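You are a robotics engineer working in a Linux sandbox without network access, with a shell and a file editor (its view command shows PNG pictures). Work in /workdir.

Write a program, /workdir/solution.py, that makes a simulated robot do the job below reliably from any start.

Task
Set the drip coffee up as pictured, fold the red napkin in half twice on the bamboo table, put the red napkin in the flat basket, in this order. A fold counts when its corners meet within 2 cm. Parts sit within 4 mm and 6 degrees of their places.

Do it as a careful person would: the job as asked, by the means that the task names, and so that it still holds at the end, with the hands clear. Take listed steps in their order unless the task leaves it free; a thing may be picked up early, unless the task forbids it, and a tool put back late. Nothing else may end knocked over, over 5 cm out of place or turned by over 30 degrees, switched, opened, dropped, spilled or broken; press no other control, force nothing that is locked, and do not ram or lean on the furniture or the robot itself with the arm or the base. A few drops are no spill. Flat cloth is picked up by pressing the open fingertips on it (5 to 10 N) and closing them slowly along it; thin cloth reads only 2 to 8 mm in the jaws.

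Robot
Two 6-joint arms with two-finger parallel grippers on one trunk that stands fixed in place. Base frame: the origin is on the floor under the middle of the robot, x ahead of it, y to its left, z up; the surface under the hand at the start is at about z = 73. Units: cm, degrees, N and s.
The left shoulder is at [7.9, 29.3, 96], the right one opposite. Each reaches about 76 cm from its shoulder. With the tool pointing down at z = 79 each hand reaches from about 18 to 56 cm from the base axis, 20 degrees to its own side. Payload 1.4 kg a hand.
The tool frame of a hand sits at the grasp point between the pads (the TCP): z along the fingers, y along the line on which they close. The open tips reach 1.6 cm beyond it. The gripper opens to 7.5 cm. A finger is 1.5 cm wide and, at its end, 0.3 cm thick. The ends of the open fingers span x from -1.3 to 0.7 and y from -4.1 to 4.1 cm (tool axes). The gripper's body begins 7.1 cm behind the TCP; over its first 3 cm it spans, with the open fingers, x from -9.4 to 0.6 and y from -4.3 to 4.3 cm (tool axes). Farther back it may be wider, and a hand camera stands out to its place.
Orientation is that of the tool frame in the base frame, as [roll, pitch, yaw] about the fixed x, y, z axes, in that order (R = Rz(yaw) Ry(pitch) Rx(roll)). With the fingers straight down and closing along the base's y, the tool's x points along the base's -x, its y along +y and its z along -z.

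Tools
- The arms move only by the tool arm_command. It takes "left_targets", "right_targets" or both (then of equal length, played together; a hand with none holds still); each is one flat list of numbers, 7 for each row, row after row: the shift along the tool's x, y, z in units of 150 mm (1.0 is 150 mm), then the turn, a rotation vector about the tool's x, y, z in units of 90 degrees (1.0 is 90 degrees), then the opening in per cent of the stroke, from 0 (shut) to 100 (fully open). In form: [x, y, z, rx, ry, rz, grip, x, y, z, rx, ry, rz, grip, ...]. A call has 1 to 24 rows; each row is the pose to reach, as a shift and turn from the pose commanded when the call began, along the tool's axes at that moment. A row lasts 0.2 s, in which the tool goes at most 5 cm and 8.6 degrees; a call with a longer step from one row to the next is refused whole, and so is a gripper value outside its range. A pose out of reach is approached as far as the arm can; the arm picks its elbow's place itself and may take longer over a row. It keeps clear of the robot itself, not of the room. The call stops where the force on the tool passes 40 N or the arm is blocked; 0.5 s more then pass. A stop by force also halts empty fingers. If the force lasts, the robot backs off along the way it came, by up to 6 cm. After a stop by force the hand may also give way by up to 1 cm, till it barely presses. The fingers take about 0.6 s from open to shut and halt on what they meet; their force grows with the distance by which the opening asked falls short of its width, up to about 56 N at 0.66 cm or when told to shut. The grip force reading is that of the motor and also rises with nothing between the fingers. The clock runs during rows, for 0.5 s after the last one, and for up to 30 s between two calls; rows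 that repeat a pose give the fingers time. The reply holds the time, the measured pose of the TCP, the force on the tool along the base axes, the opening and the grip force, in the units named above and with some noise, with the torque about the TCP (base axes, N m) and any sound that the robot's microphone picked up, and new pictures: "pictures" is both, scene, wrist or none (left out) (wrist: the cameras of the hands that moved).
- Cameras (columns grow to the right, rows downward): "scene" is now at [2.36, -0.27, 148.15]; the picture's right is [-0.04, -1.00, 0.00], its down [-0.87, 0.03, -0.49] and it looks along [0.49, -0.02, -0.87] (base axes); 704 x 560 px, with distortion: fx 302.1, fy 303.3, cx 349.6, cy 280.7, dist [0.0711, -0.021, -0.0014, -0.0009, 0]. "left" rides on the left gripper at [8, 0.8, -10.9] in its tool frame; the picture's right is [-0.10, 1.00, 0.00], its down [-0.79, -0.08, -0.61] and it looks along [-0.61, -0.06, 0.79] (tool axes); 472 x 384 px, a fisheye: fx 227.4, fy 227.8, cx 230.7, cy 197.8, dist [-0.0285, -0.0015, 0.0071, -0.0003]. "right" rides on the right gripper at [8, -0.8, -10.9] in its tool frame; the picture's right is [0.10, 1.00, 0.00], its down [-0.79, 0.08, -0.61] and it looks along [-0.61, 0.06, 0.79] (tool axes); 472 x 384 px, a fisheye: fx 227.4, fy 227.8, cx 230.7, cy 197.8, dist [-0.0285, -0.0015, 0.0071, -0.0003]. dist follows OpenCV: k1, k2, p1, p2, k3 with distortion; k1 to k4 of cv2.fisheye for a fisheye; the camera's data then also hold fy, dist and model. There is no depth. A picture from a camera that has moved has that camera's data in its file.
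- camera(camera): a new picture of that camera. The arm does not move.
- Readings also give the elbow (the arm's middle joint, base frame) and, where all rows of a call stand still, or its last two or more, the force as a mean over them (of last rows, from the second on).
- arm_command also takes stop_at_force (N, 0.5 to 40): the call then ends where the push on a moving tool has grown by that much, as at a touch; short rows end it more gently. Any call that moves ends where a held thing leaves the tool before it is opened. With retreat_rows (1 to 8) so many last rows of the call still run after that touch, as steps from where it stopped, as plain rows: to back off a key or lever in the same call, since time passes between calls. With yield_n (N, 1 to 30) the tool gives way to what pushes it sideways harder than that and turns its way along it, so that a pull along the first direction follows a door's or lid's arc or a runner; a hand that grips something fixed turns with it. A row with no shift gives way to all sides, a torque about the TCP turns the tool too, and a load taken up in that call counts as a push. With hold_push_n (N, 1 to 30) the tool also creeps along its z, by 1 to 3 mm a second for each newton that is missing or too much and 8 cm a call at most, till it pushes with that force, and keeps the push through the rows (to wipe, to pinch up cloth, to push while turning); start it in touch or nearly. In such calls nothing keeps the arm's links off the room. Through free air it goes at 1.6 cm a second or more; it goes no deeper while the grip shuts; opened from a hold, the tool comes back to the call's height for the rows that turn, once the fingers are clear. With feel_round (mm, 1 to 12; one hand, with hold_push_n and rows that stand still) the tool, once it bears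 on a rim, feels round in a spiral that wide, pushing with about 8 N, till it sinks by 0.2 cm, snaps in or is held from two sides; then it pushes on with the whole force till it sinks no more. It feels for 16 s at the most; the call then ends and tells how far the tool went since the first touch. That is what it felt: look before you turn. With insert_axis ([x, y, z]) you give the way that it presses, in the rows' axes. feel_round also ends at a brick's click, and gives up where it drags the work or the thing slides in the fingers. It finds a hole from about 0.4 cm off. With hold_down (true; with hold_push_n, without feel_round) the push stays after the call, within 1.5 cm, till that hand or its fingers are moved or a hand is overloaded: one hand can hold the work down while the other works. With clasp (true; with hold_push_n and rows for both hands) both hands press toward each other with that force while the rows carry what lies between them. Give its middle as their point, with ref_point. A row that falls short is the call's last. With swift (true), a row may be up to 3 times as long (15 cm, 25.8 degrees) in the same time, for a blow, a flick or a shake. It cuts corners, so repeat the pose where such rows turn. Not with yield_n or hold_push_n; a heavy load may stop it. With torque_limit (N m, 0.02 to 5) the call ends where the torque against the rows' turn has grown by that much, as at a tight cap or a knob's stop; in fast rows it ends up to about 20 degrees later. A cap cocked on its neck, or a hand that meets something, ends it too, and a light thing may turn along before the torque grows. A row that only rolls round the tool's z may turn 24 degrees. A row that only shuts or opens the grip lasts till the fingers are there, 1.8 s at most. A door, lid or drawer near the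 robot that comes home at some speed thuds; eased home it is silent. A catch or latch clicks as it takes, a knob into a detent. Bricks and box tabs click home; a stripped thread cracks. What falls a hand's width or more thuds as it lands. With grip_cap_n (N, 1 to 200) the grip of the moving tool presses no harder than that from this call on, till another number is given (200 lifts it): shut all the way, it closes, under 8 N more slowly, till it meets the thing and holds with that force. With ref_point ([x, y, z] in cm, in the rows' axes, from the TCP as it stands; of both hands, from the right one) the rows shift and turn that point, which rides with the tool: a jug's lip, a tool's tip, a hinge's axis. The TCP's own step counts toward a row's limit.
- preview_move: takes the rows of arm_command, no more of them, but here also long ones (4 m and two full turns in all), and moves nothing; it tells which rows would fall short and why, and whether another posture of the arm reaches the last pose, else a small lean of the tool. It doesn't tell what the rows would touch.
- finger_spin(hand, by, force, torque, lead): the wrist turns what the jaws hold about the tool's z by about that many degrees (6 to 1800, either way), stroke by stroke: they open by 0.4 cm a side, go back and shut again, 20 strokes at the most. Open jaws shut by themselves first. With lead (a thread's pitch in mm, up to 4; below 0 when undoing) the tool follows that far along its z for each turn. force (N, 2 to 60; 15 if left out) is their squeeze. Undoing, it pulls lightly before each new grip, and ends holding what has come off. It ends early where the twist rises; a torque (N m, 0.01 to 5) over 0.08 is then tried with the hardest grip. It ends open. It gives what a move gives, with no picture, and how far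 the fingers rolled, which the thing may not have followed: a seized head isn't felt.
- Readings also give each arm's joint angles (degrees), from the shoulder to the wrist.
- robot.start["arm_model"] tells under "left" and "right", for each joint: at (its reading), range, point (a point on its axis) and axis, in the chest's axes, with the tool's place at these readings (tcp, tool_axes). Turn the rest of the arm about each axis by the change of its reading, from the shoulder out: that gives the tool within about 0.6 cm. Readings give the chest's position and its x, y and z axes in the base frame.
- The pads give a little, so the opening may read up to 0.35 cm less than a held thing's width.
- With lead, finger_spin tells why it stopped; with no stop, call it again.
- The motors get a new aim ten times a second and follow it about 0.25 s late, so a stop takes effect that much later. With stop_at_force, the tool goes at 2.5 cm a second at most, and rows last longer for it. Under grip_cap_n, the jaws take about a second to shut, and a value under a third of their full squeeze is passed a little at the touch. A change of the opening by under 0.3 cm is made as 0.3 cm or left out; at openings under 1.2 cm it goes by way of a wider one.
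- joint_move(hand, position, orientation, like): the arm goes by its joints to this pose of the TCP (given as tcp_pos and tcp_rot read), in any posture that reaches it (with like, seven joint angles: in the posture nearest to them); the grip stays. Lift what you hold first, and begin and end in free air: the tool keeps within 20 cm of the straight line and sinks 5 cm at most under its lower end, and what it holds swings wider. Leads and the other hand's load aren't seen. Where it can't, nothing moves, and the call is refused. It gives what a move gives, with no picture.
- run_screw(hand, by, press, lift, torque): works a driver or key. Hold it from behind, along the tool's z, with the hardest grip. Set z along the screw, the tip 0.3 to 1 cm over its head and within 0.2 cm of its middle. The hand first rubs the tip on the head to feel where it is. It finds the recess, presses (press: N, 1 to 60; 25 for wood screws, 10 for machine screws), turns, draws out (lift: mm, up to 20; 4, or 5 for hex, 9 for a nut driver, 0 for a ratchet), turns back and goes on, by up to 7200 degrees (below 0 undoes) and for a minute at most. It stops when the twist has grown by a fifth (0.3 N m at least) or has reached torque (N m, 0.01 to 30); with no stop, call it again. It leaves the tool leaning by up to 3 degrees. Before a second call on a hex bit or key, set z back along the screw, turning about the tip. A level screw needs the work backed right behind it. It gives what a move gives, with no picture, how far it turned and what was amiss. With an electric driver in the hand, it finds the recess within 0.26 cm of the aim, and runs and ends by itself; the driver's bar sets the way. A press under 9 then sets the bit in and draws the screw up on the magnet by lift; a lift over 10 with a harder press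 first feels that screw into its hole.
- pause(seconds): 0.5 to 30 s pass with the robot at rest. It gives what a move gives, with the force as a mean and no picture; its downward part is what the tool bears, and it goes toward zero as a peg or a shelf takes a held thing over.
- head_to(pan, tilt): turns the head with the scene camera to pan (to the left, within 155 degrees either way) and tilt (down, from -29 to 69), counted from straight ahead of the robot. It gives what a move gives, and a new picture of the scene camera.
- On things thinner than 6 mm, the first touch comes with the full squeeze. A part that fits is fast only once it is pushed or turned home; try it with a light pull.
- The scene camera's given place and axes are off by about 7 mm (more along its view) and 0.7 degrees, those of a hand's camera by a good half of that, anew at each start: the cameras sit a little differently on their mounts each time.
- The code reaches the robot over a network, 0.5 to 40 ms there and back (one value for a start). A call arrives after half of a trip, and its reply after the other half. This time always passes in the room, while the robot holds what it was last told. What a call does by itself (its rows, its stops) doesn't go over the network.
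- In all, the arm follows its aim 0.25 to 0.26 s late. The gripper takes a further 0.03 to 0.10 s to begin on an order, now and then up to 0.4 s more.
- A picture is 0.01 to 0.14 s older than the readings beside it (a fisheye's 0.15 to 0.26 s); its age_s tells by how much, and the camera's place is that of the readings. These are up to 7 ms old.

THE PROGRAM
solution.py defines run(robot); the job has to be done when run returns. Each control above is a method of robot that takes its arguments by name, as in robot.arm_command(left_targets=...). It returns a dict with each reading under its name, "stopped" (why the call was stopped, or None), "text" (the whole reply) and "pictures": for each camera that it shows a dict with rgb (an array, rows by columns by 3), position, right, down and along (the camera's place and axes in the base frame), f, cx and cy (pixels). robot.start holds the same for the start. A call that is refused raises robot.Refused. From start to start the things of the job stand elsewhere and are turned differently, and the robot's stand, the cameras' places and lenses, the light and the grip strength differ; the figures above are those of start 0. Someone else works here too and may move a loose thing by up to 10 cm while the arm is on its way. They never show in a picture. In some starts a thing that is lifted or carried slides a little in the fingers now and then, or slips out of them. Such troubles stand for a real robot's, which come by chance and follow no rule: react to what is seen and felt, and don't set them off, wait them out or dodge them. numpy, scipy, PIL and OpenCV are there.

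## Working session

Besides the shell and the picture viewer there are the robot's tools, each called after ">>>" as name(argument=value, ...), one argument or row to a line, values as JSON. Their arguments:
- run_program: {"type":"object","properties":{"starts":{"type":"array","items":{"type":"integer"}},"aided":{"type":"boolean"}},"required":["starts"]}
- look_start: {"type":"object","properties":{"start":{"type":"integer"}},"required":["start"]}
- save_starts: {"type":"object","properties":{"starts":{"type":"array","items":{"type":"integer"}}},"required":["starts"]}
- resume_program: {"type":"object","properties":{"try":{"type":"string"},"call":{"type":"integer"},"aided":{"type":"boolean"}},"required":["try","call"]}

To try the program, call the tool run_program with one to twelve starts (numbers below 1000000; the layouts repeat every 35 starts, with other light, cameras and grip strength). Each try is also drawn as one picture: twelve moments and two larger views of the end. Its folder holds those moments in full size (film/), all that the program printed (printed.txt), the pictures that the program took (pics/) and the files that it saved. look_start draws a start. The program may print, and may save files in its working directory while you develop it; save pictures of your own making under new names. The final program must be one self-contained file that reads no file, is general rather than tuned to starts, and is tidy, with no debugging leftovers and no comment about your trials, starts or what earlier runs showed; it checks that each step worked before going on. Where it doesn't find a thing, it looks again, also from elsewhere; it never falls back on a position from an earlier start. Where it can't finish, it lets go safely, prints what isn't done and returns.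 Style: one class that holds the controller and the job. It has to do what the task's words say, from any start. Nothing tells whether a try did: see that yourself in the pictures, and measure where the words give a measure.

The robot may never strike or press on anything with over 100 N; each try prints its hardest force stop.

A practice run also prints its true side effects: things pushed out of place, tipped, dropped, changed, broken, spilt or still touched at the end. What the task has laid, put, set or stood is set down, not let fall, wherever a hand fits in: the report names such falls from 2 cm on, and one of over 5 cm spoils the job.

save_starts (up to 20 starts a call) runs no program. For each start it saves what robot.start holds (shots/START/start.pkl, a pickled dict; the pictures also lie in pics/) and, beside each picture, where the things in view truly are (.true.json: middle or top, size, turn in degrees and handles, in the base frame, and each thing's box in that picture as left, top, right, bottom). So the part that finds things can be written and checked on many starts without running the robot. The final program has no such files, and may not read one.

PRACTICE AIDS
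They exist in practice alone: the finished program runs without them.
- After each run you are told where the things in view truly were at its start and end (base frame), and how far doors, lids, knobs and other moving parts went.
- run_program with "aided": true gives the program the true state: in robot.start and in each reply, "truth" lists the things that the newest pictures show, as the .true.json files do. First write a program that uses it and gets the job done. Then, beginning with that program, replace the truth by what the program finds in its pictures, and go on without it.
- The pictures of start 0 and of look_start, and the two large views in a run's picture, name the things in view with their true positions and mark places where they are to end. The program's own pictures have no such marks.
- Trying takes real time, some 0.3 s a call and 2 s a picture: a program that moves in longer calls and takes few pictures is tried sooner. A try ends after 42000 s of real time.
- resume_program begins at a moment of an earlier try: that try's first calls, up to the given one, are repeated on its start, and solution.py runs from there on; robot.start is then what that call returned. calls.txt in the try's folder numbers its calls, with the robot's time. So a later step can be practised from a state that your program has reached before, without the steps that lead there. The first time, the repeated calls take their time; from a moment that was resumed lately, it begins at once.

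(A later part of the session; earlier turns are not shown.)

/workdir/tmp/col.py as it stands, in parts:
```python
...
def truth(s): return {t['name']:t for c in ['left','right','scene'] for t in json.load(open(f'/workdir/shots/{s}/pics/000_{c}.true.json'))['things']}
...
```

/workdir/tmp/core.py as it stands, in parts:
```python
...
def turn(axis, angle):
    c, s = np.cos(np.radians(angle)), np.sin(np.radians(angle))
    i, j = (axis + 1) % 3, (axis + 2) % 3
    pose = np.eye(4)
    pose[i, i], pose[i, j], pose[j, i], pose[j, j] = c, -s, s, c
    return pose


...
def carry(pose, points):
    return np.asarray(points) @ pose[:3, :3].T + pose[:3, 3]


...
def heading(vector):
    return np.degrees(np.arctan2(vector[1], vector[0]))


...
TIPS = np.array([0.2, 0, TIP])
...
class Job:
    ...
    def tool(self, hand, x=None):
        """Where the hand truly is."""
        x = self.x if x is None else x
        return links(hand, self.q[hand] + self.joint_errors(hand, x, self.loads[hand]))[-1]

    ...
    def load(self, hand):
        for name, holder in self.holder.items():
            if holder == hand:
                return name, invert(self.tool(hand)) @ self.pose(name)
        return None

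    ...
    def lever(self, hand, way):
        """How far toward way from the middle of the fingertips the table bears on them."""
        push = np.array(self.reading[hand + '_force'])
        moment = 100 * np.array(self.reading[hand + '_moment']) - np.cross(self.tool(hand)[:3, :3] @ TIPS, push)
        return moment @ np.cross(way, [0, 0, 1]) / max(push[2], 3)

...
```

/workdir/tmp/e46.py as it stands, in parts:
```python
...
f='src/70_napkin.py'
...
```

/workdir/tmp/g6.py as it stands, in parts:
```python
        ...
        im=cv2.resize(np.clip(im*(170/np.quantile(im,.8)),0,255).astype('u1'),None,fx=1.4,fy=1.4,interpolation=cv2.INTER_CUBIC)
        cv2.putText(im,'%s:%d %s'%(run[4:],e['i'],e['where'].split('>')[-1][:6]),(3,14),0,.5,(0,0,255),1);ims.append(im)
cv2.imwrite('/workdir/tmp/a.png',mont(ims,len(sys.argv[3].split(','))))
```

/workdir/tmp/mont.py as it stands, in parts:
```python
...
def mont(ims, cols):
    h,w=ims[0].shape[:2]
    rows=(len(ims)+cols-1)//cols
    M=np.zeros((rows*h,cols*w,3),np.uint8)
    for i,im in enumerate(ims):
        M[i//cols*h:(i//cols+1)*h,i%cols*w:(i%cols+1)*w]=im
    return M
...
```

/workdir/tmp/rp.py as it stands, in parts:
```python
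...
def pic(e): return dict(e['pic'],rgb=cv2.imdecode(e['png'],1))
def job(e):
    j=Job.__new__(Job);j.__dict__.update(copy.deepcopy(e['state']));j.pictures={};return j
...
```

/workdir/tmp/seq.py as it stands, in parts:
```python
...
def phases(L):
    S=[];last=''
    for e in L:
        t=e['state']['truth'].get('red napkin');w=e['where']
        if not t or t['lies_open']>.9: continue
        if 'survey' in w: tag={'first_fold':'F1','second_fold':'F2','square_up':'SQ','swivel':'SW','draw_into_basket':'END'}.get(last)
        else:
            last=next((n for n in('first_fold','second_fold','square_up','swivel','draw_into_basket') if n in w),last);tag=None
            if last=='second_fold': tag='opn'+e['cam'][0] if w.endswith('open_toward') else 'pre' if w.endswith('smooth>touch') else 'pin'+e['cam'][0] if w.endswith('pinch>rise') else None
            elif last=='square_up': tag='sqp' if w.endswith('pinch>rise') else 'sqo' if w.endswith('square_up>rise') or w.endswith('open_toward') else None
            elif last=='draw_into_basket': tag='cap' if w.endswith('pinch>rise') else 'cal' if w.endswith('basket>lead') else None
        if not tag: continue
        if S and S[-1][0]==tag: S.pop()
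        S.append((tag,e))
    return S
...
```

```bash
cd /workdir/tmp && cat > f22.py <<'EOF'
# f22.py RUN: world motion during the fold-2 left pinch (strip frame): tips, c0..c3
from seq import *
for d in sorted(glob.glob('/workdir/runs/'+sys.argv[1]+'*')):
    L=load(d.split('/')[-1]);E=[e for e in L if 'second_fold' in e['where'] and e['cam']=='left']
    try: p=min(n for n,e in enumerate(E) if e['where'].endswith('pressed'))
    except ValueError: continue
    j=job(E[p]);C=np.array(j.truth['red napkin']['own_corners']);R=turn(2,heading(C[3]-C[2]))[:3,:3];f=lambda v:'%4.1f,%4.1f,%4.1f'%tuple(v);T0=carry(j.tool('left'),TIPS)
    print(d.split('start')[-1],'c1',f((C[1]-T0)@R),'c2',f((C[2]-T0)@R),'F',j.reading['left_force'],'lev %.2f'%(j.lever('left',R[:,0])/2.5))
    for e in E[p+1:]:
        k=job(e);D=np.array(k.truth['red napkin']['own_corners'])
        print('    ',e['i'],e['where'][-10:],'g%.2f'%k.reading['left_finger_gap'],'T',f((carry(k.tool('left'),TIPS)-T0)@R),*['c%d '%i+f((D[i]-C[i])@R) for i in range(4)],'lev %.1f'%k.lever('left',R[:,0]))
        if e['where'].endswith('rise'): break
EOF
python3 f22.py 046; cat f20.py
```

```text
1001 c1 -1.0, 1.9, 0.4 c2 -2.0, 1.8, 0.2 F [-1.4, -0.6, 9.4] lev -0.39
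     41 fold>pinch g0.29 T  2.0, 0.0, 0.1 c0 -1.3, 1.0,-0.1 c1  1.9,-0.5, 1.3 c2  2.9,-1.5, 1.4 c3 -1.2, 0.8, 0.0 lev 0.0
     42 pinch>rise g0.22 T  1.6, 0.6, 1.6 c0 -0.9, 0.8,-0.1 c1  1.6, 0.2, 2.7 c2  2.7,-0.8, 2.8 c3 -0.9, 0.6, 0.0 lev 0.7
1003 c1 -0.4, 1.1, 0.5 c2 -1.5, 0.8, 0.1 F [-0.3, 0.7, 9.9] lev -0.38
     41 fold>pinch g0.18 T  2.0, 0.2, 0.2 c0 -1.5, 2.1,-0.2 c1  1.4,-1.1, 1.6 c2  3.0,-0.6, 0.0 c3 -1.1, 0.7, 0.0 lev -0.2
     42 pinch>rise g0.18 T  1.7, 0.7, 1.7 c0 -1.5, 2.0,-0.2 c1  1.2,-0.4, 3.0 c2  2.6, 0.2, 1.4 c3 -1.0, 0.7, 0.0 lev 0.8
1004 c1 -0.6, 1.8, 0.5 c2 -2.0, 0.7, 0.0 F [-0.7, 0.0, 9.1] lev -0.42
     41 fold>pinch g0.18 T  1.8,-0.1, 0.1 c0 -1.8, 2.2,-0.5 c1  1.1,-1.6, 1.8 c2  3.1,-0.7,-0.1 c3 -1.6, 0.7, 0.0 lev 0.1
     42 pinch>rise g0.18 T  1.5, 0.5, 1.1 c0 -1.8, 2.1,-0.5 c1  0.8,-1.1, 2.8 c2  1.3,-0.5, 0.9 c3 -1.5, 0.7, 0.0 lev 0.3
981 c1 -0.2, 2.0, 0.3 c2 -1.2, 1.7, 0.5 F [-3.3, 0.4, 9.6] lev 0.39
     41 fold>pinch g0.20 T  2.4, 0.1, 0.0 c0 -0.7, 1.2,-0.3 c1  1.9,-0.6, 1.0 c2  2.8,-0.7, 0.8 c3 -0.6, 0.4, 0.0 lev -0.1
     42 pinch>rise g0.20 T  1.9, 0.6, 1.5 c0 -0.7, 1.8,-0.5 c1  1.5, 0.1, 2.4 c2  2.5,-0.0, 2.1 c3 -0.6, 0.4, 0.0 lev 2.5
982 c1 -1.8, 1.7, 0.1 c2 -2.1, 0.0, 0.1 F [-0.5, 0.8, 7.8] lev -0.80
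     50 fold>pinch g0.23 T  1.3,-0.2, 0.1 c0 -1.3, 0.6, 0.0 c1  2.6, 0.3, 0.8 c2  1.3,-0.1, 0.1 c3 -0.3, 0.1, 0.0 lev 0.1
     51 pinch>rise g0.23 T  1.4, 0.2, 1.8 c0 -1.3, 0.6, 0.0 c1  2.8, 0.6, 2.4 c2  0.8, 0.1, 0.1 c3 -0.3, 0.1, 0.0 lev 1.1
985 c1 -0.8, 1.4, 0.1 c2 -1.4, 1.2, 0.0 F [-1.6, 0.6, 10.2] lev -0.16
     41 fold>pinch g1.03 T  0.5, 0.1, 0.0 c0 -1.6, 1.1, 0.0 c1  0.5,-0.0, 0.8 c2  1.4, 0.0, 0.1 c3 -1.6, 1.0, 0.0 lev -0.0
     42 fold>pinch g2.62 T  1.4,-0.1, 0.1 c0 -1.6, 1.1, 0.0 c1  0.8, 0.0, 1.1 c2  1.5,-0.0, 0.2 c3 -1.6, 1.0, 0.0 lev -0.9
     43 fold>pinch g1.01 T  1.1, 0.1, 0.0 c0 -1.9, 1.5,-0.1 c1  1.0,-0.1, 1.2 c2  1.8,-0.2, 0.3 c3 -1.6, 1.0, 0.0 lev -0.1
     44 fold>pinch g2.59 T  1.9,-0.1, 0.1 c0 -1.7, 1.5,-0.1 c1  1.4,-0.2, 1.5 c2  2.2,-0.2, 0.3 c3 -1.5, 1.0, 0.0 lev -1.9
     45 fold>pinch g0.86 T  1.8, 0.0, 0.0 c0 -2.0, 1.8,-0.2 c1  1.7,-0.2, 1.6 c2  2.5,-0.3, 0.5 c3 -1.5, 1.0, 0.0 lev 0.8
     46 pinch>rise g0.84 T  3.3,-0.3, 1.6 c0 -1.6, 1.8,-0.2 c1  3.3,-0.4, 3.1 c2  4.6,-0.5, 2.3 c3 -1.1, 0.8, 0.0 lev 0.9
986 c1 -0.5, 1.8,-0.1 c2 -1.9, 1.2,-0.1 F [-1.7, 0.9, 7.7] lev 0.42
     44 fold>pinch g0.21 T  1.8, 0.2,-0.0 c0 -1.6, 1.6,-0.1 c1  1.0, 0.0, 1.4 c2  2.4,-0.3, 1.1 c3 -1.0, 0.6, 0.0 lev -0.3
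     45 pinch>rise g0.21 T  1.6, 0.6, 1.8 c0 -1.6, 1.6,-0.1 c1  0.8, 0.5, 3.2 c2  2.2, 0.2, 2.9 c3 -1.0, 0.6, 0.0 lev -0.4
987 c1 -0.8, 1.1, 0.1 c2 -1.5, 1.3, 0.0 F [-1.7, 1.0, 10.0] lev -0.12
     47 fold>pinch g0.24 T  1.7, 0.2, 0.0 c0 -1.0, 0.7, 0.0 c1  1.6,-0.1, 1.7 c2  2.4,-0.7, 1.2 c3 -1.0, 0.6, 0.0 lev -0.0
     48 pinch>rise g0.24 T  1.7, 0.6, 1.6 c0 -1.0, 0.7, 0.0 c1  1.7, 0.2, 3.3 c2  2.5,-0.3, 2.8 c3 -1.0, 0.6, 0.0 lev -1.2
989 c1 -0.8, 0.6, 0.3 c2 -1.2, 0.8, 0.1 F [-2.2, 2.1, 9.5] lev -0.36
     47 fold>pinch g0.22 T  2.2,-0.1,-0.0 c0 -2.6, 1.2,-0.1 c1  2.4,-0.3, 2.7 c2  2.8,-1.3, 2.0 c3 -2.5, 1.0, 0.0 lev 0.0
     48 pinch>rise g0.22 T  1.8, 0.5, 1.0 c0 -2.6, 1.2,-0.1 c1  2.1, 0.4, 3.6 c2  2.4,-0.7, 2.9 c3 -2.5, 1.0, 0.0 lev 1.3
992 c1  0.5, 1.3, 0.2 c2 -1.1, 0.7, 0.2 F [-2.4, -0.1, 9.0] lev 0.33
     41 fold>pinch g0.22 T  0.9, 0.5, 0.5 c0 -4.2, 4.8,-0.5 c1 -0.3,-1.0, 2.1 c2  1.4, 0.1, 1.3 c3 -2.2, 0.9, 0.0 lev -0.6
     42 pinch>rise g0.22 T  0.9, 0.8, 2.5 c0 -4.2, 4.8,-0.5 c1 -0.1,-0.7, 4.2 c2  1.6, 0.3, 3.4 c3 -2.2, 0.9, 0.0 lev -0.4
996 c1  0.4, 1.5, 0.1 c2 -1.1, 1.0, 0.1 F [-1.7, 0.9, 8.2] lev 0.04
     41 fold>pinch g0.18 T  2.2,-0.1, 0.1 c0 -2.1, 2.9,-0.2 c1  2.1,-0.8, 0.0 c2  3.6,-0.6, 0.0 c3 -1.3, 1.0, 0.0 lev -0.3
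     42 pinch>rise g0.18 T  1.7, 0.5, 1.3 c0 -2.1, 2.9,-0.2 c1  1.7, 0.0, 1.1 c2  3.3, 0.1, 1.1 c3 -1.2, 1.0, 0.0 lev -0.3
997 c1 -0.7, 1.3, 0.5 c2 -1.2, 1.8, 0.2 F [-1.5, 0.9, 9.2] lev -0.04
     41 fold>pinch g0.22 T  2.0,-0.2, 0.0 c0 -1.7, 1.3, 0.0 c1  2.2,-1.5, 2.1 c2  3.0,-0.5, 0.2 c3 -1.7, 1.1, 0.0 lev -0.0
     42 pinch>rise g0.22 T  1.6, 0.5, 1.0 c0 -1.6, 1.2, 0.0 c1  1.9,-0.8, 2.9 c2  2.6, 0.3, 1.0 c3 -1.6, 0.9, 0.0 lev 0.5
# f20.py run_start...: fingertip zooms of the left hand: pressed, closed, lifted, in the arc (3), before release
from seq import *
ims=[]
for k in sys.argv[1:]:
    L=load(k.replace('_','_start'));E=[e for e in L if 'second_fold' in e['where'] and e['cam']=='left']
    p=max(n for n,e in enumerate(E) if e['where'].endswith('pressed'))
    for n in (1,2,3,4):
        e=E[p+n];im=pic(e)['rgb'][...,::-1];im=cv2.resize(im[120:210,195:275][::-1,::-1],(240,270),interpolation=cv2.INTER_CUBIC)
        im=np.clip(im*1.35,0,255).astype('u1');cv2.putText(im,'%s:%d'%(k[4:],e['i']),(3,14),0,.5,(0,255,255),2);ims.append(im)
cv2.imwrite('/workdir/tmp/a.png',mont(ims,8))
```

```bash
cd /workdir/tmp && cat > f23.py <<'EOF'
# f23.py RUN: world motion during the fold-2 comb
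from seq import *
for d in sorted(glob.glob('/workdir/runs/'+sys.argv[1]+'*')):
    L=load(d.split('/')[-1]);E=[e for e in L if 'second_fold' in e['where'] and e['cam']=='left']
    try: p=max(n for n,e in enumerate(E) if e['where'].endswith('smooth>touch'))
    except ValueError: continue
    j=job(E[p]);C=np.array(job(E[p-1]).truth['red napkin']['own_corners']);y=j.tool('left')[:3,1];y=y*np.sign(y[0]);R=turn(2,heading(y))[:3,:3];f=lambda v:'%4.1f,%4.1f,%4.1f'%tuple(v);T0=C[3]*[1,1,0]+[0,0,73]
    print(d.split('start')[-1])
    for e in E[p-1:p+3]:
        k=job(e);D=np.array(k.truth['red napkin']['own_corners']);t=k.tool('left')
        print('    ',e['i'],e['where'][-6:],'g%.1f'%k.reading['left_finger_gap'],'T',f((carry(t,TIPS)-T0)@R),*['c%d '%i+f((D[i]-T0)@R) for i in range(4)],'lev %.1f'%k.lever('left',R[:,0]),'F',f(np.array(k.reading['left_force'])@R),'roll %.1f'%(np.degrees(t[2,1])*np.sign(t[0,1])))
EOF
python3 f23.py 046; python3 f15.py 046 opnl,pre,F2 981 997 987 985 2>&1 | tail -3; cat f15.py
```

```text
1001
     65 >touch g1.3 T -5.6,-1.6, 2.5 c0  0.6, 0.0, 0.1 c1 -0.0, 0.5, 0.8 c2 -1.1,-0.6, 1.0 c3  0.0, 0.0, 0.1 lev -1.0 F  0.5, 0.2, 1.3 roll 7.2
     66 >touch g1.4 T -5.3,-1.6,-0.1 c0  0.8,-0.1, 0.1 c1  0.3, 0.4, 0.6 c2 -0.9,-0.7, 0.9 c3  0.2,-0.1, 0.1 lev -0.9 F -2.4, 1.5, 3.4 roll 7.3
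     67 smooth g7.3 T -2.3,-1.8,-0.3 c0  0.7,-0.4, 0.1 c1  0.3,-0.0, 0.3 c2 -0.6,-0.8, 0.5 c3  0.2,-0.5, 0.1 lev -2.5 F -2.3,-0.8, 7.8 roll 1.1
     68 e>rise g7.2 T -2.3,-1.7, 5.0 c0  0.8,-0.3, 0.1 c1  0.3,-0.0, 0.2 c2 -0.7,-0.7, 0.4 c3  0.2,-0.5, 0.1 lev 0.4 F -0.2,-0.2,-0.2 roll 0.8
1003
     65 >touch g1.3 T -6.4, 0.3, 2.5 c0  0.2, 1.2, 0.1 c1 -0.2, 1.4, 0.5 c2 -1.9, 0.7, 1.0 c3  0.0, 0.0, 0.1 lev -0.2 F -0.2,-0.5, 0.0 roll 7.3
     66 >touch g1.2 T -6.0, 0.1, 0.1 c0  0.6, 0.9, 0.1 c1  0.2, 1.2, 0.4 c2 -1.2, 0.4, 0.9 c3  0.4,-0.2, 0.1 lev -2.0 F -1.5, 0.6, 5.1 roll 7.4
     67 smooth g7.3 T -3.2,-0.2,-0.1 c0  0.3, 0.7, 0.1 c1 -0.1, 0.9, 0.4 c2 -0.4,-0.1, 0.5 c3  0.0,-0.5, 0.1 lev -3.1 F -1.4,-0.3, 5.8 roll 1.2
     68 e>rise g7.3 T -3.1,-0.0, 5.0 c0  0.3, 0.8, 0.1 c1 -0.1, 1.0, 0.4 c2 -0.4,-0.1, 0.5 c3  0.0,-0.5, 0.1 lev -0.1 F -0.1,-0.6,-1.3 roll 0.7
1004
     69 >touch g1.3 T -5.1,-1.4, 2.5 c0  0.4, 1.3, 0.1 c1  0.4, 1.2, 1.0 c2 -10.6,-8.6, 1.0 c3  0.0, 0.0, 0.1 lev -1.3 F  0.2, 0.1, 0.1 roll 7.2
     70 >touch g1.3 T -5.1,-1.4, 0.4 c0  0.5, 1.3, 0.1 c1  0.8, 1.1, 0.9 c2 -10.4,-8.7, 0.9 c3  0.1,-0.0, 0.1 lev -0.6 F -1.6, 2.4, 4.5 roll 7.1
     71 smooth g7.3 T -2.0,-1.8, 0.4 c0  0.5, 1.0, 0.1 c1  1.2, 0.9, 0.6 c2 -10.1,-9.4, 0.8 c3  0.0,-0.3, 0.1 lev -3.0 F -2.0, 0.9, 6.3 roll 1.7
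     72 e>rise g7.3 T -1.9,-1.5, 5.3 c0  0.6, 1.0, 0.1 c1  1.2, 0.9, 0.6 c2 -10.1,-9.4, 0.8 c3  0.1,-0.3, 0.1 lev 0.2 F -0.7,-0.3,-0.4 roll 1.2
981
     65 >touch g1.3 T -5.9,-1.9, 2.4 c0  0.2, 1.4, 0.1 c1  2.2,-0.2, 3.5 c2 -1.1,-0.1, 2.8 c3  0.0, 0.0, 0.1 lev -0.2 F  0.2,-0.2, 1.0 roll 7.2
     66 >touch g1.3 T -5.8,-2.0, 0.2 c0  0.3, 1.3, 0.1 c1  2.3,-0.2, 3.4 c2 -0.9,-0.1, 2.8 c3 -0.0,-0.1, 0.1 lev -1.2 F -2.2, 0.8, 4.5 roll 7.1
     67 smooth g7.3 T -2.6,-2.2, 0.1 c0  0.3, 1.0, 0.1 c1  3.9, 0.5, 0.2 c2  3.8,-0.2, 0.3 c3  0.1,-0.4, 0.1 lev -3.4 F -1.5, 0.3, 6.4 roll 1.4
     68 e>rise g7.3 T -2.7,-2.0, 5.3 c0  0.3, 1.0, 0.1 c1  3.8, 0.5, 0.3 c2  3.7,-0.2, 0.3 c3  0.1,-0.4, 0.1 lev 2.4 F -0.7, 0.1,-0.7 roll 1.2
982
     76 >touch g1.2 T -6.1,-2.7, 2.5 c0 -1.1,-1.4, 0.2 c1 -1.9, 1.7, 1.5 c2  0.4,-4.1, 2.1 c3  0.0, 0.0, 0.1 lev 0.2 F  0.2,-0.7, 0.3 roll 7.1
     77 >touch g1.3 T -6.1,-2.6, 0.3 c0 -1.2,-1.5, 0.2 c1 -1.8, 1.5, 1.7 c2  0.4,-4.2, 1.9 c3  0.0, 0.0, 0.1 lev -0.8 F -2.6, 0.8, 5.7 roll 7.3
     78 smooth g7.3 T -3.3,-2.9, 0.2 c0 -1.4,-1.7, 0.2 c1  2.1,-2.8, 1.0 c2  0.6,-4.9, 1.8 c3 -0.2,-0.2, 0.1 lev -3.4 F -1.4, 0.2, 6.5 roll 1.0
     79 e>rise g7.2 T -3.2,-2.6, 5.3 c0 -1.3,-1.6, 0.2 c1  1.7,-2.5, 2.0 c2  0.6,-4.9, 1.8 c3 -0.2,-0.2, 0.1 lev -0.2 F -0.2,-0.3, 0.1 roll 1.0
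985
     69 >touch g1.3 T -6.2,-1.5, 2.4 c0 -0.1, 1.3, 0.1 c1  1.1, 0.9, 1.6 c2 -2.4,-0.6, 0.6 c3  0.0, 0.0, 0.1 lev 0.5 F -0.2,-0.1, 1.2 roll 7.1
     70 >touch g1.3 T -5.9,-1.8, 0.5 c0 -0.0, 1.4, 0.1 c1  1.1, 0.9, 1.5 c2 -3.1,-0.6, 2.1 c3  0.0, 0.0, 0.1 lev -1.2 F -0.7, 0.6, 4.6 roll 7.4
     71 smooth g7.3 T -2.9,-2.2, 0.4 c0 -0.2, 1.2, 0.1 c1  1.1, 0.7, 1.2 c2 -1.6,-0.6, 0.7 c3 -0.2,-0.3, 0.1 lev -3.2 F -1.8, 0.3, 6.0 roll 1.5
     72 e>rise g7.3 T -3.0,-1.9, 4.8 c0 -0.2, 1.2, 0.1 c1  1.0, 0.7, 1.5 c2 -1.6,-0.6, 0.8 c3 -0.1,-0.3, 0.1 lev 0.0 F -0.3, 0.4,-0.3 roll 0.9
986
     68 >touch g1.3 T -4.5,-2.8, 2.5 c0  0.2, 0.8, 0.1 c1  0.0, 0.7, 0.4 c2 -1.0, 0.1, 0.5 c3  0.0, 0.0, 0.1 lev -0.5 F  0.3, 0.5, 0.3 roll 7.4
     69 >touch g1.3 T -4.5,-2.7, 0.6 c0  0.3, 0.8, 0.1 c1  0.1, 0.6, 0.4 c2 -0.9,-0.1, 0.5 c3  0.1,-0.1, 0.1 lev -0.5 F -2.4, 0.6, 6.7 roll 7.5
     70 smooth g7.3 T -1.5,-2.9, 0.5 c0  0.2, 0.6, 0.1 c1 -0.0, 0.5, 0.4 c2 -1.1, 0.1, 0.6 c3 -0.1,-0.3, 0.1 lev -5.0 F -0.3, 0.2, 6.1 roll 1.3
     71 e>rise g7.3 T -1.5,-2.6, 5.6 c0  0.2, 0.6, 0.1 c1 -0.0, 0.5, 0.4 c2 -1.1, 0.2, 0.6 c3 -0.1,-0.3, 0.1 lev -0.1 F  0.3,-0.6,-0.9 roll 0.9
987
     73 >touch g1.3 T -4.9,-2.2, 2.6 c0  0.3, 0.5, 0.2 c1 -2.3,-1.0, 4.1 c2 -2.2,-0.2, 3.2 c3  0.0, 0.0, 0.1 lev -0.5 F -0.3, 0.8, 0.4 roll 7.1
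     74 >touch g1.3 T -5.0,-2.2, 0.3 c0  0.4, 0.3, 0.2 c1 -2.4,-0.9, 4.0 c2 -2.4,-0.3, 3.4 c3 -0.0,-0.1, 0.1 lev -0.1 F -2.5, 1.1, 5.5 roll 7.2
     75 smooth g7.3 T -2.0,-2.5, 0.3 c0  0.2, 0.2, 0.1 c1  1.8,-0.1, 0.2 c2  1.2, 0.3, 0.4 c3 -0.2,-0.4, 0.1 lev -3.2 F -1.9, 0.9, 6.2 roll 1.2
     76 e>rise g7.3 T -2.0,-2.2, 5.1 c0  0.2, 0.2, 0.2 c1  1.7, 0.0, 0.4 c2  1.2, 0.7, 0.3 c3 -0.1,-0.3, 0.1 lev -1.7 F  0.2, 0.7,-0.4 roll 1.0
989
     71 >touch g1.3 T -6.2,-1.5, 2.4 c0  0.0, 0.5, 0.1 c1  0.2, 1.1, 0.9 c2 -1.2, 1.0, 1.4 c3  0.0, 0.0, 0.1 lev -1.5 F  0.5,-0.5, 0.0 roll 7.4
     72 >touch g1.3 T -6.0,-1.6, 0.4 c0  0.2, 0.4, 0.1 c1  0.3, 0.9, 0.9 c2 -1.1, 0.9, 1.5 c3  0.1,-0.1, 0.1 lev -0.2 F -1.9, 0.9, 4.5 roll 7.4
     73 smooth g7.3 T -3.1,-2.1, 0.3 c0  0.0, 0.1, 0.1 c1  0.1, 0.7, 0.8 c2 -1.2, 1.0, 1.0 c3 -0.1,-0.4, 0.1 lev -2.8 F -1.9, 0.6, 5.4 roll 1.2
     74 e>rise g7.3 T -3.2,-1.9, 5.2 c0  0.0, 0.1, 0.1 c1  0.1, 0.7, 0.7 c2 -1.2, 1.0, 0.8 c3 -0.1,-0.4, 0.1 lev -0.1 F -0.1, 0.4,-0.2 roll 0.8
992
     65 >touch g1.3 T -7.5,-0.4, 2.5 c0 -0.9, 3.3, 0.1 c1 -1.5, 2.6, 1.2 c2 -3.3, 1.8, 1.1 c3  0.0, 0.0, 0.1 lev -1.7 F  1.0,-0.3, 0.0 roll 7.3
     66 >touch g1.3 T -7.5,-0.2, 0.9 c0 -0.9, 3.3, 0.1 c1 -1.5, 2.6, 1.0 c2 -3.3, 1.8, 1.0 c3  0.1,-0.0, 0.1 lev -0.9 F -1.8, 1.0, 6.2 roll 7.1
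     67 smooth g7.3 T -4.4,-0.5, 0.9 c0 -0.8, 3.1, 0.1 c1 -1.4, 2.7, 0.6 c2 -3.2, 1.7, 0.8 c3  0.1,-0.2, 0.1 lev -3.2 F -1.4, 0.8, 7.2 roll 1.1
     68 e>rise g7.3 T -4.5,-0.2, 5.9 c0 -0.8, 3.1, 0.1 c1 -1.5, 2.7, 0.5 c2 -3.2, 1.7, 0.7 c3  0.1,-0.2, 0.1 lev -0.3 F -0.3, 0.0,-0.3 roll 1.1
996
     69 >touch g1.3 T -6.6,-1.8, 2.5 c0  0.1, 1.0, 0.1 c1 -0.7, 0.8, 1.6 c2 -8.8,-4.4, 1.0 c3  0.0, 0.0, 0.1 lev -0.8 F  0.2,-0.1, 0.6 roll 7.5
     70 >touch g1.3 T -6.0,-2.0, 0.3 c0  0.8, 0.5, 0.1 c1  0.2, 0.4, 1.5 c2 -9.0,-4.4, 0.8 c3  0.6,-0.5, 0.1 lev -0.9 F -0.3, 1.2, 5.0 roll 7.8
     71 smooth g7.3 T -3.4,-2.3, 0.2 c0  0.3, 0.6, 0.1 c1  0.7, 0.5, 1.2 c2 -9.3,-4.9, 0.8 c3  0.2,-0.4, 0.1 lev -2.9 F -2.0, 0.4, 6.8 roll 1.3
     72 e>rise g7.3 T -3.4,-1.9, 4.7 c0  0.2, 0.7, 0.1 c1  0.4, 0.6, 1.3 c2 -8.9,-5.2, 0.8 c3  0.2,-0.4, 0.1 lev 1.4 F -0.8,-0.3,-0.4 roll 0.8
997
     67 >touch g1.3 T -5.9,-2.3, 2.6 c0 -0.0, 0.4, 0.1 c1  2.6,-1.2, 0.1 c2 -5.1,-0.9, 1.3 c3  0.0, 0.0, 0.1 lev 0.6 F -0.5,-0.4, 0.6 roll 8.1
     68 >touch g1.3 T -5.9,-2.4, 0.2 c0  0.1, 0.3, 0.1 c1  2.8,-1.3, 0.1 c2 -4.7,-1.0, 1.0 c3  0.2,-0.2, 0.1 lev -0.6 F -1.1, 0.5, 3.3 roll 7.1
     69 smooth g7.2 T -2.9,-2.8, 0.1 c0  0.1, 0.1, 0.1 c1  3.0,-1.1, 0.1 c2  3.0,-1.7, 0.9 c3  0.1,-0.4, 0.1 lev -3.5 F -1.4,-1.1, 6.5 roll 1.0
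     70 e>rise g7.2 T -3.0,-2.5, 4.8 c0  0.1, 0.1, 0.1 c1  3.0,-1.2, 0.6 c2  2.6,-1.4, 1.5 c3  0.1,-0.4, 0.1 lev 0.0 F -0.2, 0.1,-0.8 roll 0.6
# f15.py RUN tags starts...: one row per start, one column per phase
from seq import *
import subprocess
tags=sys.argv[2].split(',');ims=[]
for k in sys.argv[3:]:
    L=load(sys.argv[1]+'_start'+k);S=dict(phases(L))
    for tag in tags:
        tag,_,o=tag.partition('@')
        if tag not in S: ims.append(np.zeros((216,240,3),'u1'));continue
        e=L[S[tag]['i']+int(o or 0)];p=pic(e);im=p['rgb'][...,::-1]
        if e['cam']=='scene':
            u=project(p,carry(invert(camera_pose(p)),e['state']['truth']['red napkin']['centre'])).astype(int);im=cv2.resize(im[max(u[1]-54,0):u[1]+54,max(u[0]-60,0):u[0]+60],(240,216),interpolation=cv2.INTER_CUBIC)
        else: im=cv2.resize(im[60:258,125:345][::-1,::-1],(240,216),interpolation=cv2.INTER_CUBIC)
        cv2.putText(im,'%s %s:%d'%(k,tag,e['i']),(3,14),0,.5,(0,0,0),2);ims.append(im)
cv2.imwrite('/workdir/tmp/a.png',mont(ims,len(tags)*(2 if len(tags)<5 else 1)))
```

```bash
cd /workdir/tmp && python3 - <<'EOF'
from seq import *
ims=[]
for k in ('981','997','987','1001'):
    L=load('046_start'+k);E=[e for e in L if 'second_fold' in e['where'] and e['cam']=='left']
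    i=min(n for n,e in enumerate(E) if e['where'].endswith('open_toward'))
    for n in (-2,-1,1,2,3):
        e=E[i+n];im=pic(e)['rgb'][...,::-1];im=cv2.resize(im[90:240,155:315][::-1,::-1],(360,338),interpolation=cv2.INTER_CUBIC)
        im=np.clip(im*1.25,0,255).astype('u1');cv2.putText(im,'%s:%d %s'%(k,e['i'],e['where'][-8:]),(3,14),0,.5,(0,255,255),2);ims.append(im)
cv2.imwrite('a.png',mont(ims,5))
EOF
```

```text
(no output)
```

View /workdir/tmp/a.png

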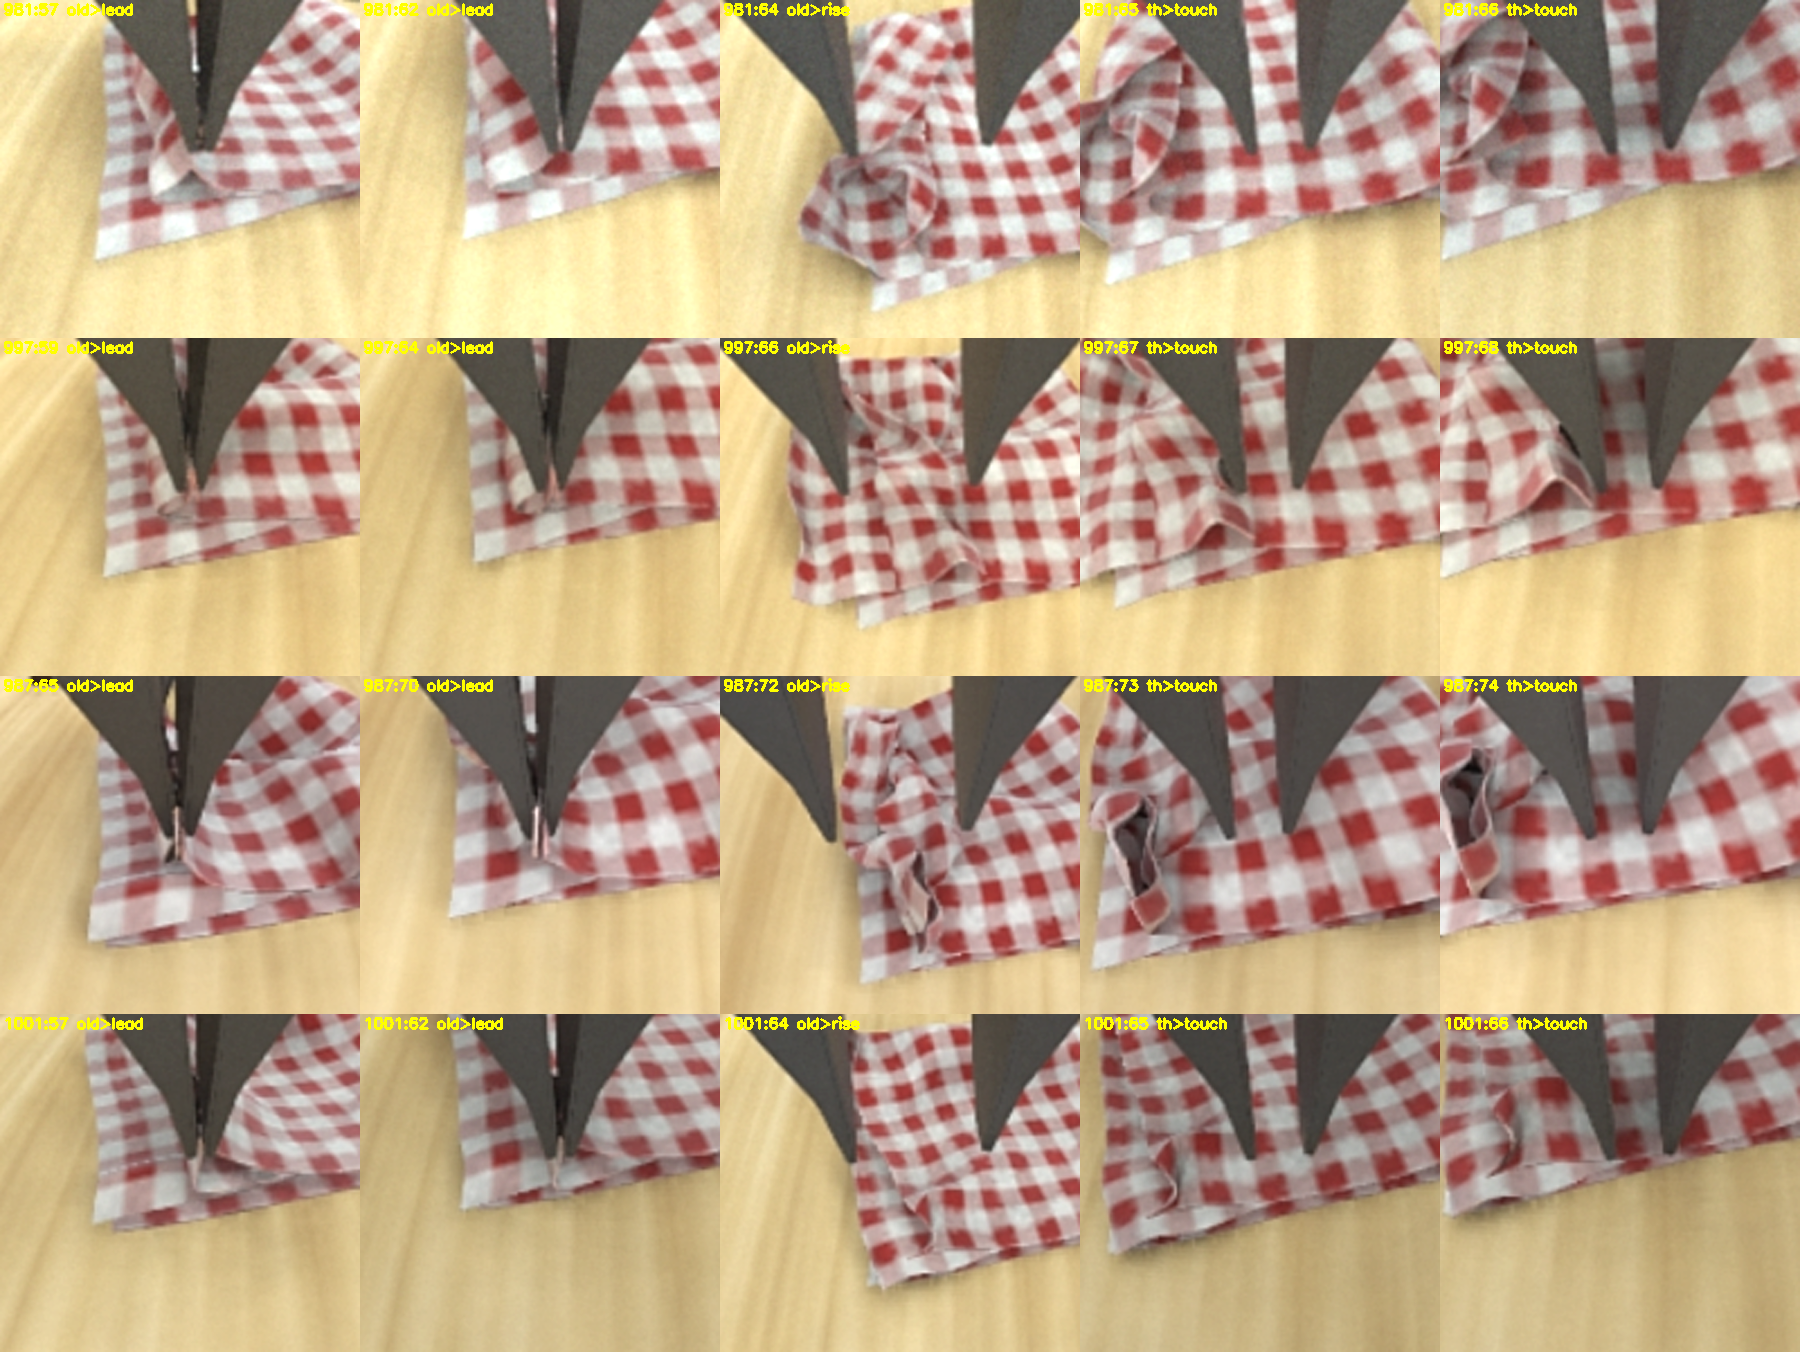

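```bash
cd /workdir/tmp && cat > f24.py <<'EOF'
# f24.py run_start...: left-hand zooms through the fold-2 arc
from seq import *
ims=[]
for k in sys.argv[1:]:
    L=load(k.replace('_','_start'));E=[e for e in L if 'second_fold' in e['where'] and e['cam']=='left']
    i=min(n for n,e in enumerate(E) if e['where'].endswith('second_fold>lead'))
    for n in (-1,0,1,2,3,4):
        e=E[i+n];im=pic(e)['rgb'][...,::-1];im=cv2.resize(im[70:250,135:335][::-1,::-1],(300,270),interpolation=cv2.INTER_CUBIC)
        im=np.clip(im*1.2,0,255).astype('u1');cv2.putText(im,'%s:%d %s'%(k[4:],e['i'],e['where'][-8:]),(3,14),0,.5,(0,255,255),2);ims.append(im)
cv2.imwrite('a.png',mont(ims,6))
EOF
python3 f24.py 046_981 046_997 046_987 046_1001 046_986
```

```text
(no output)
```

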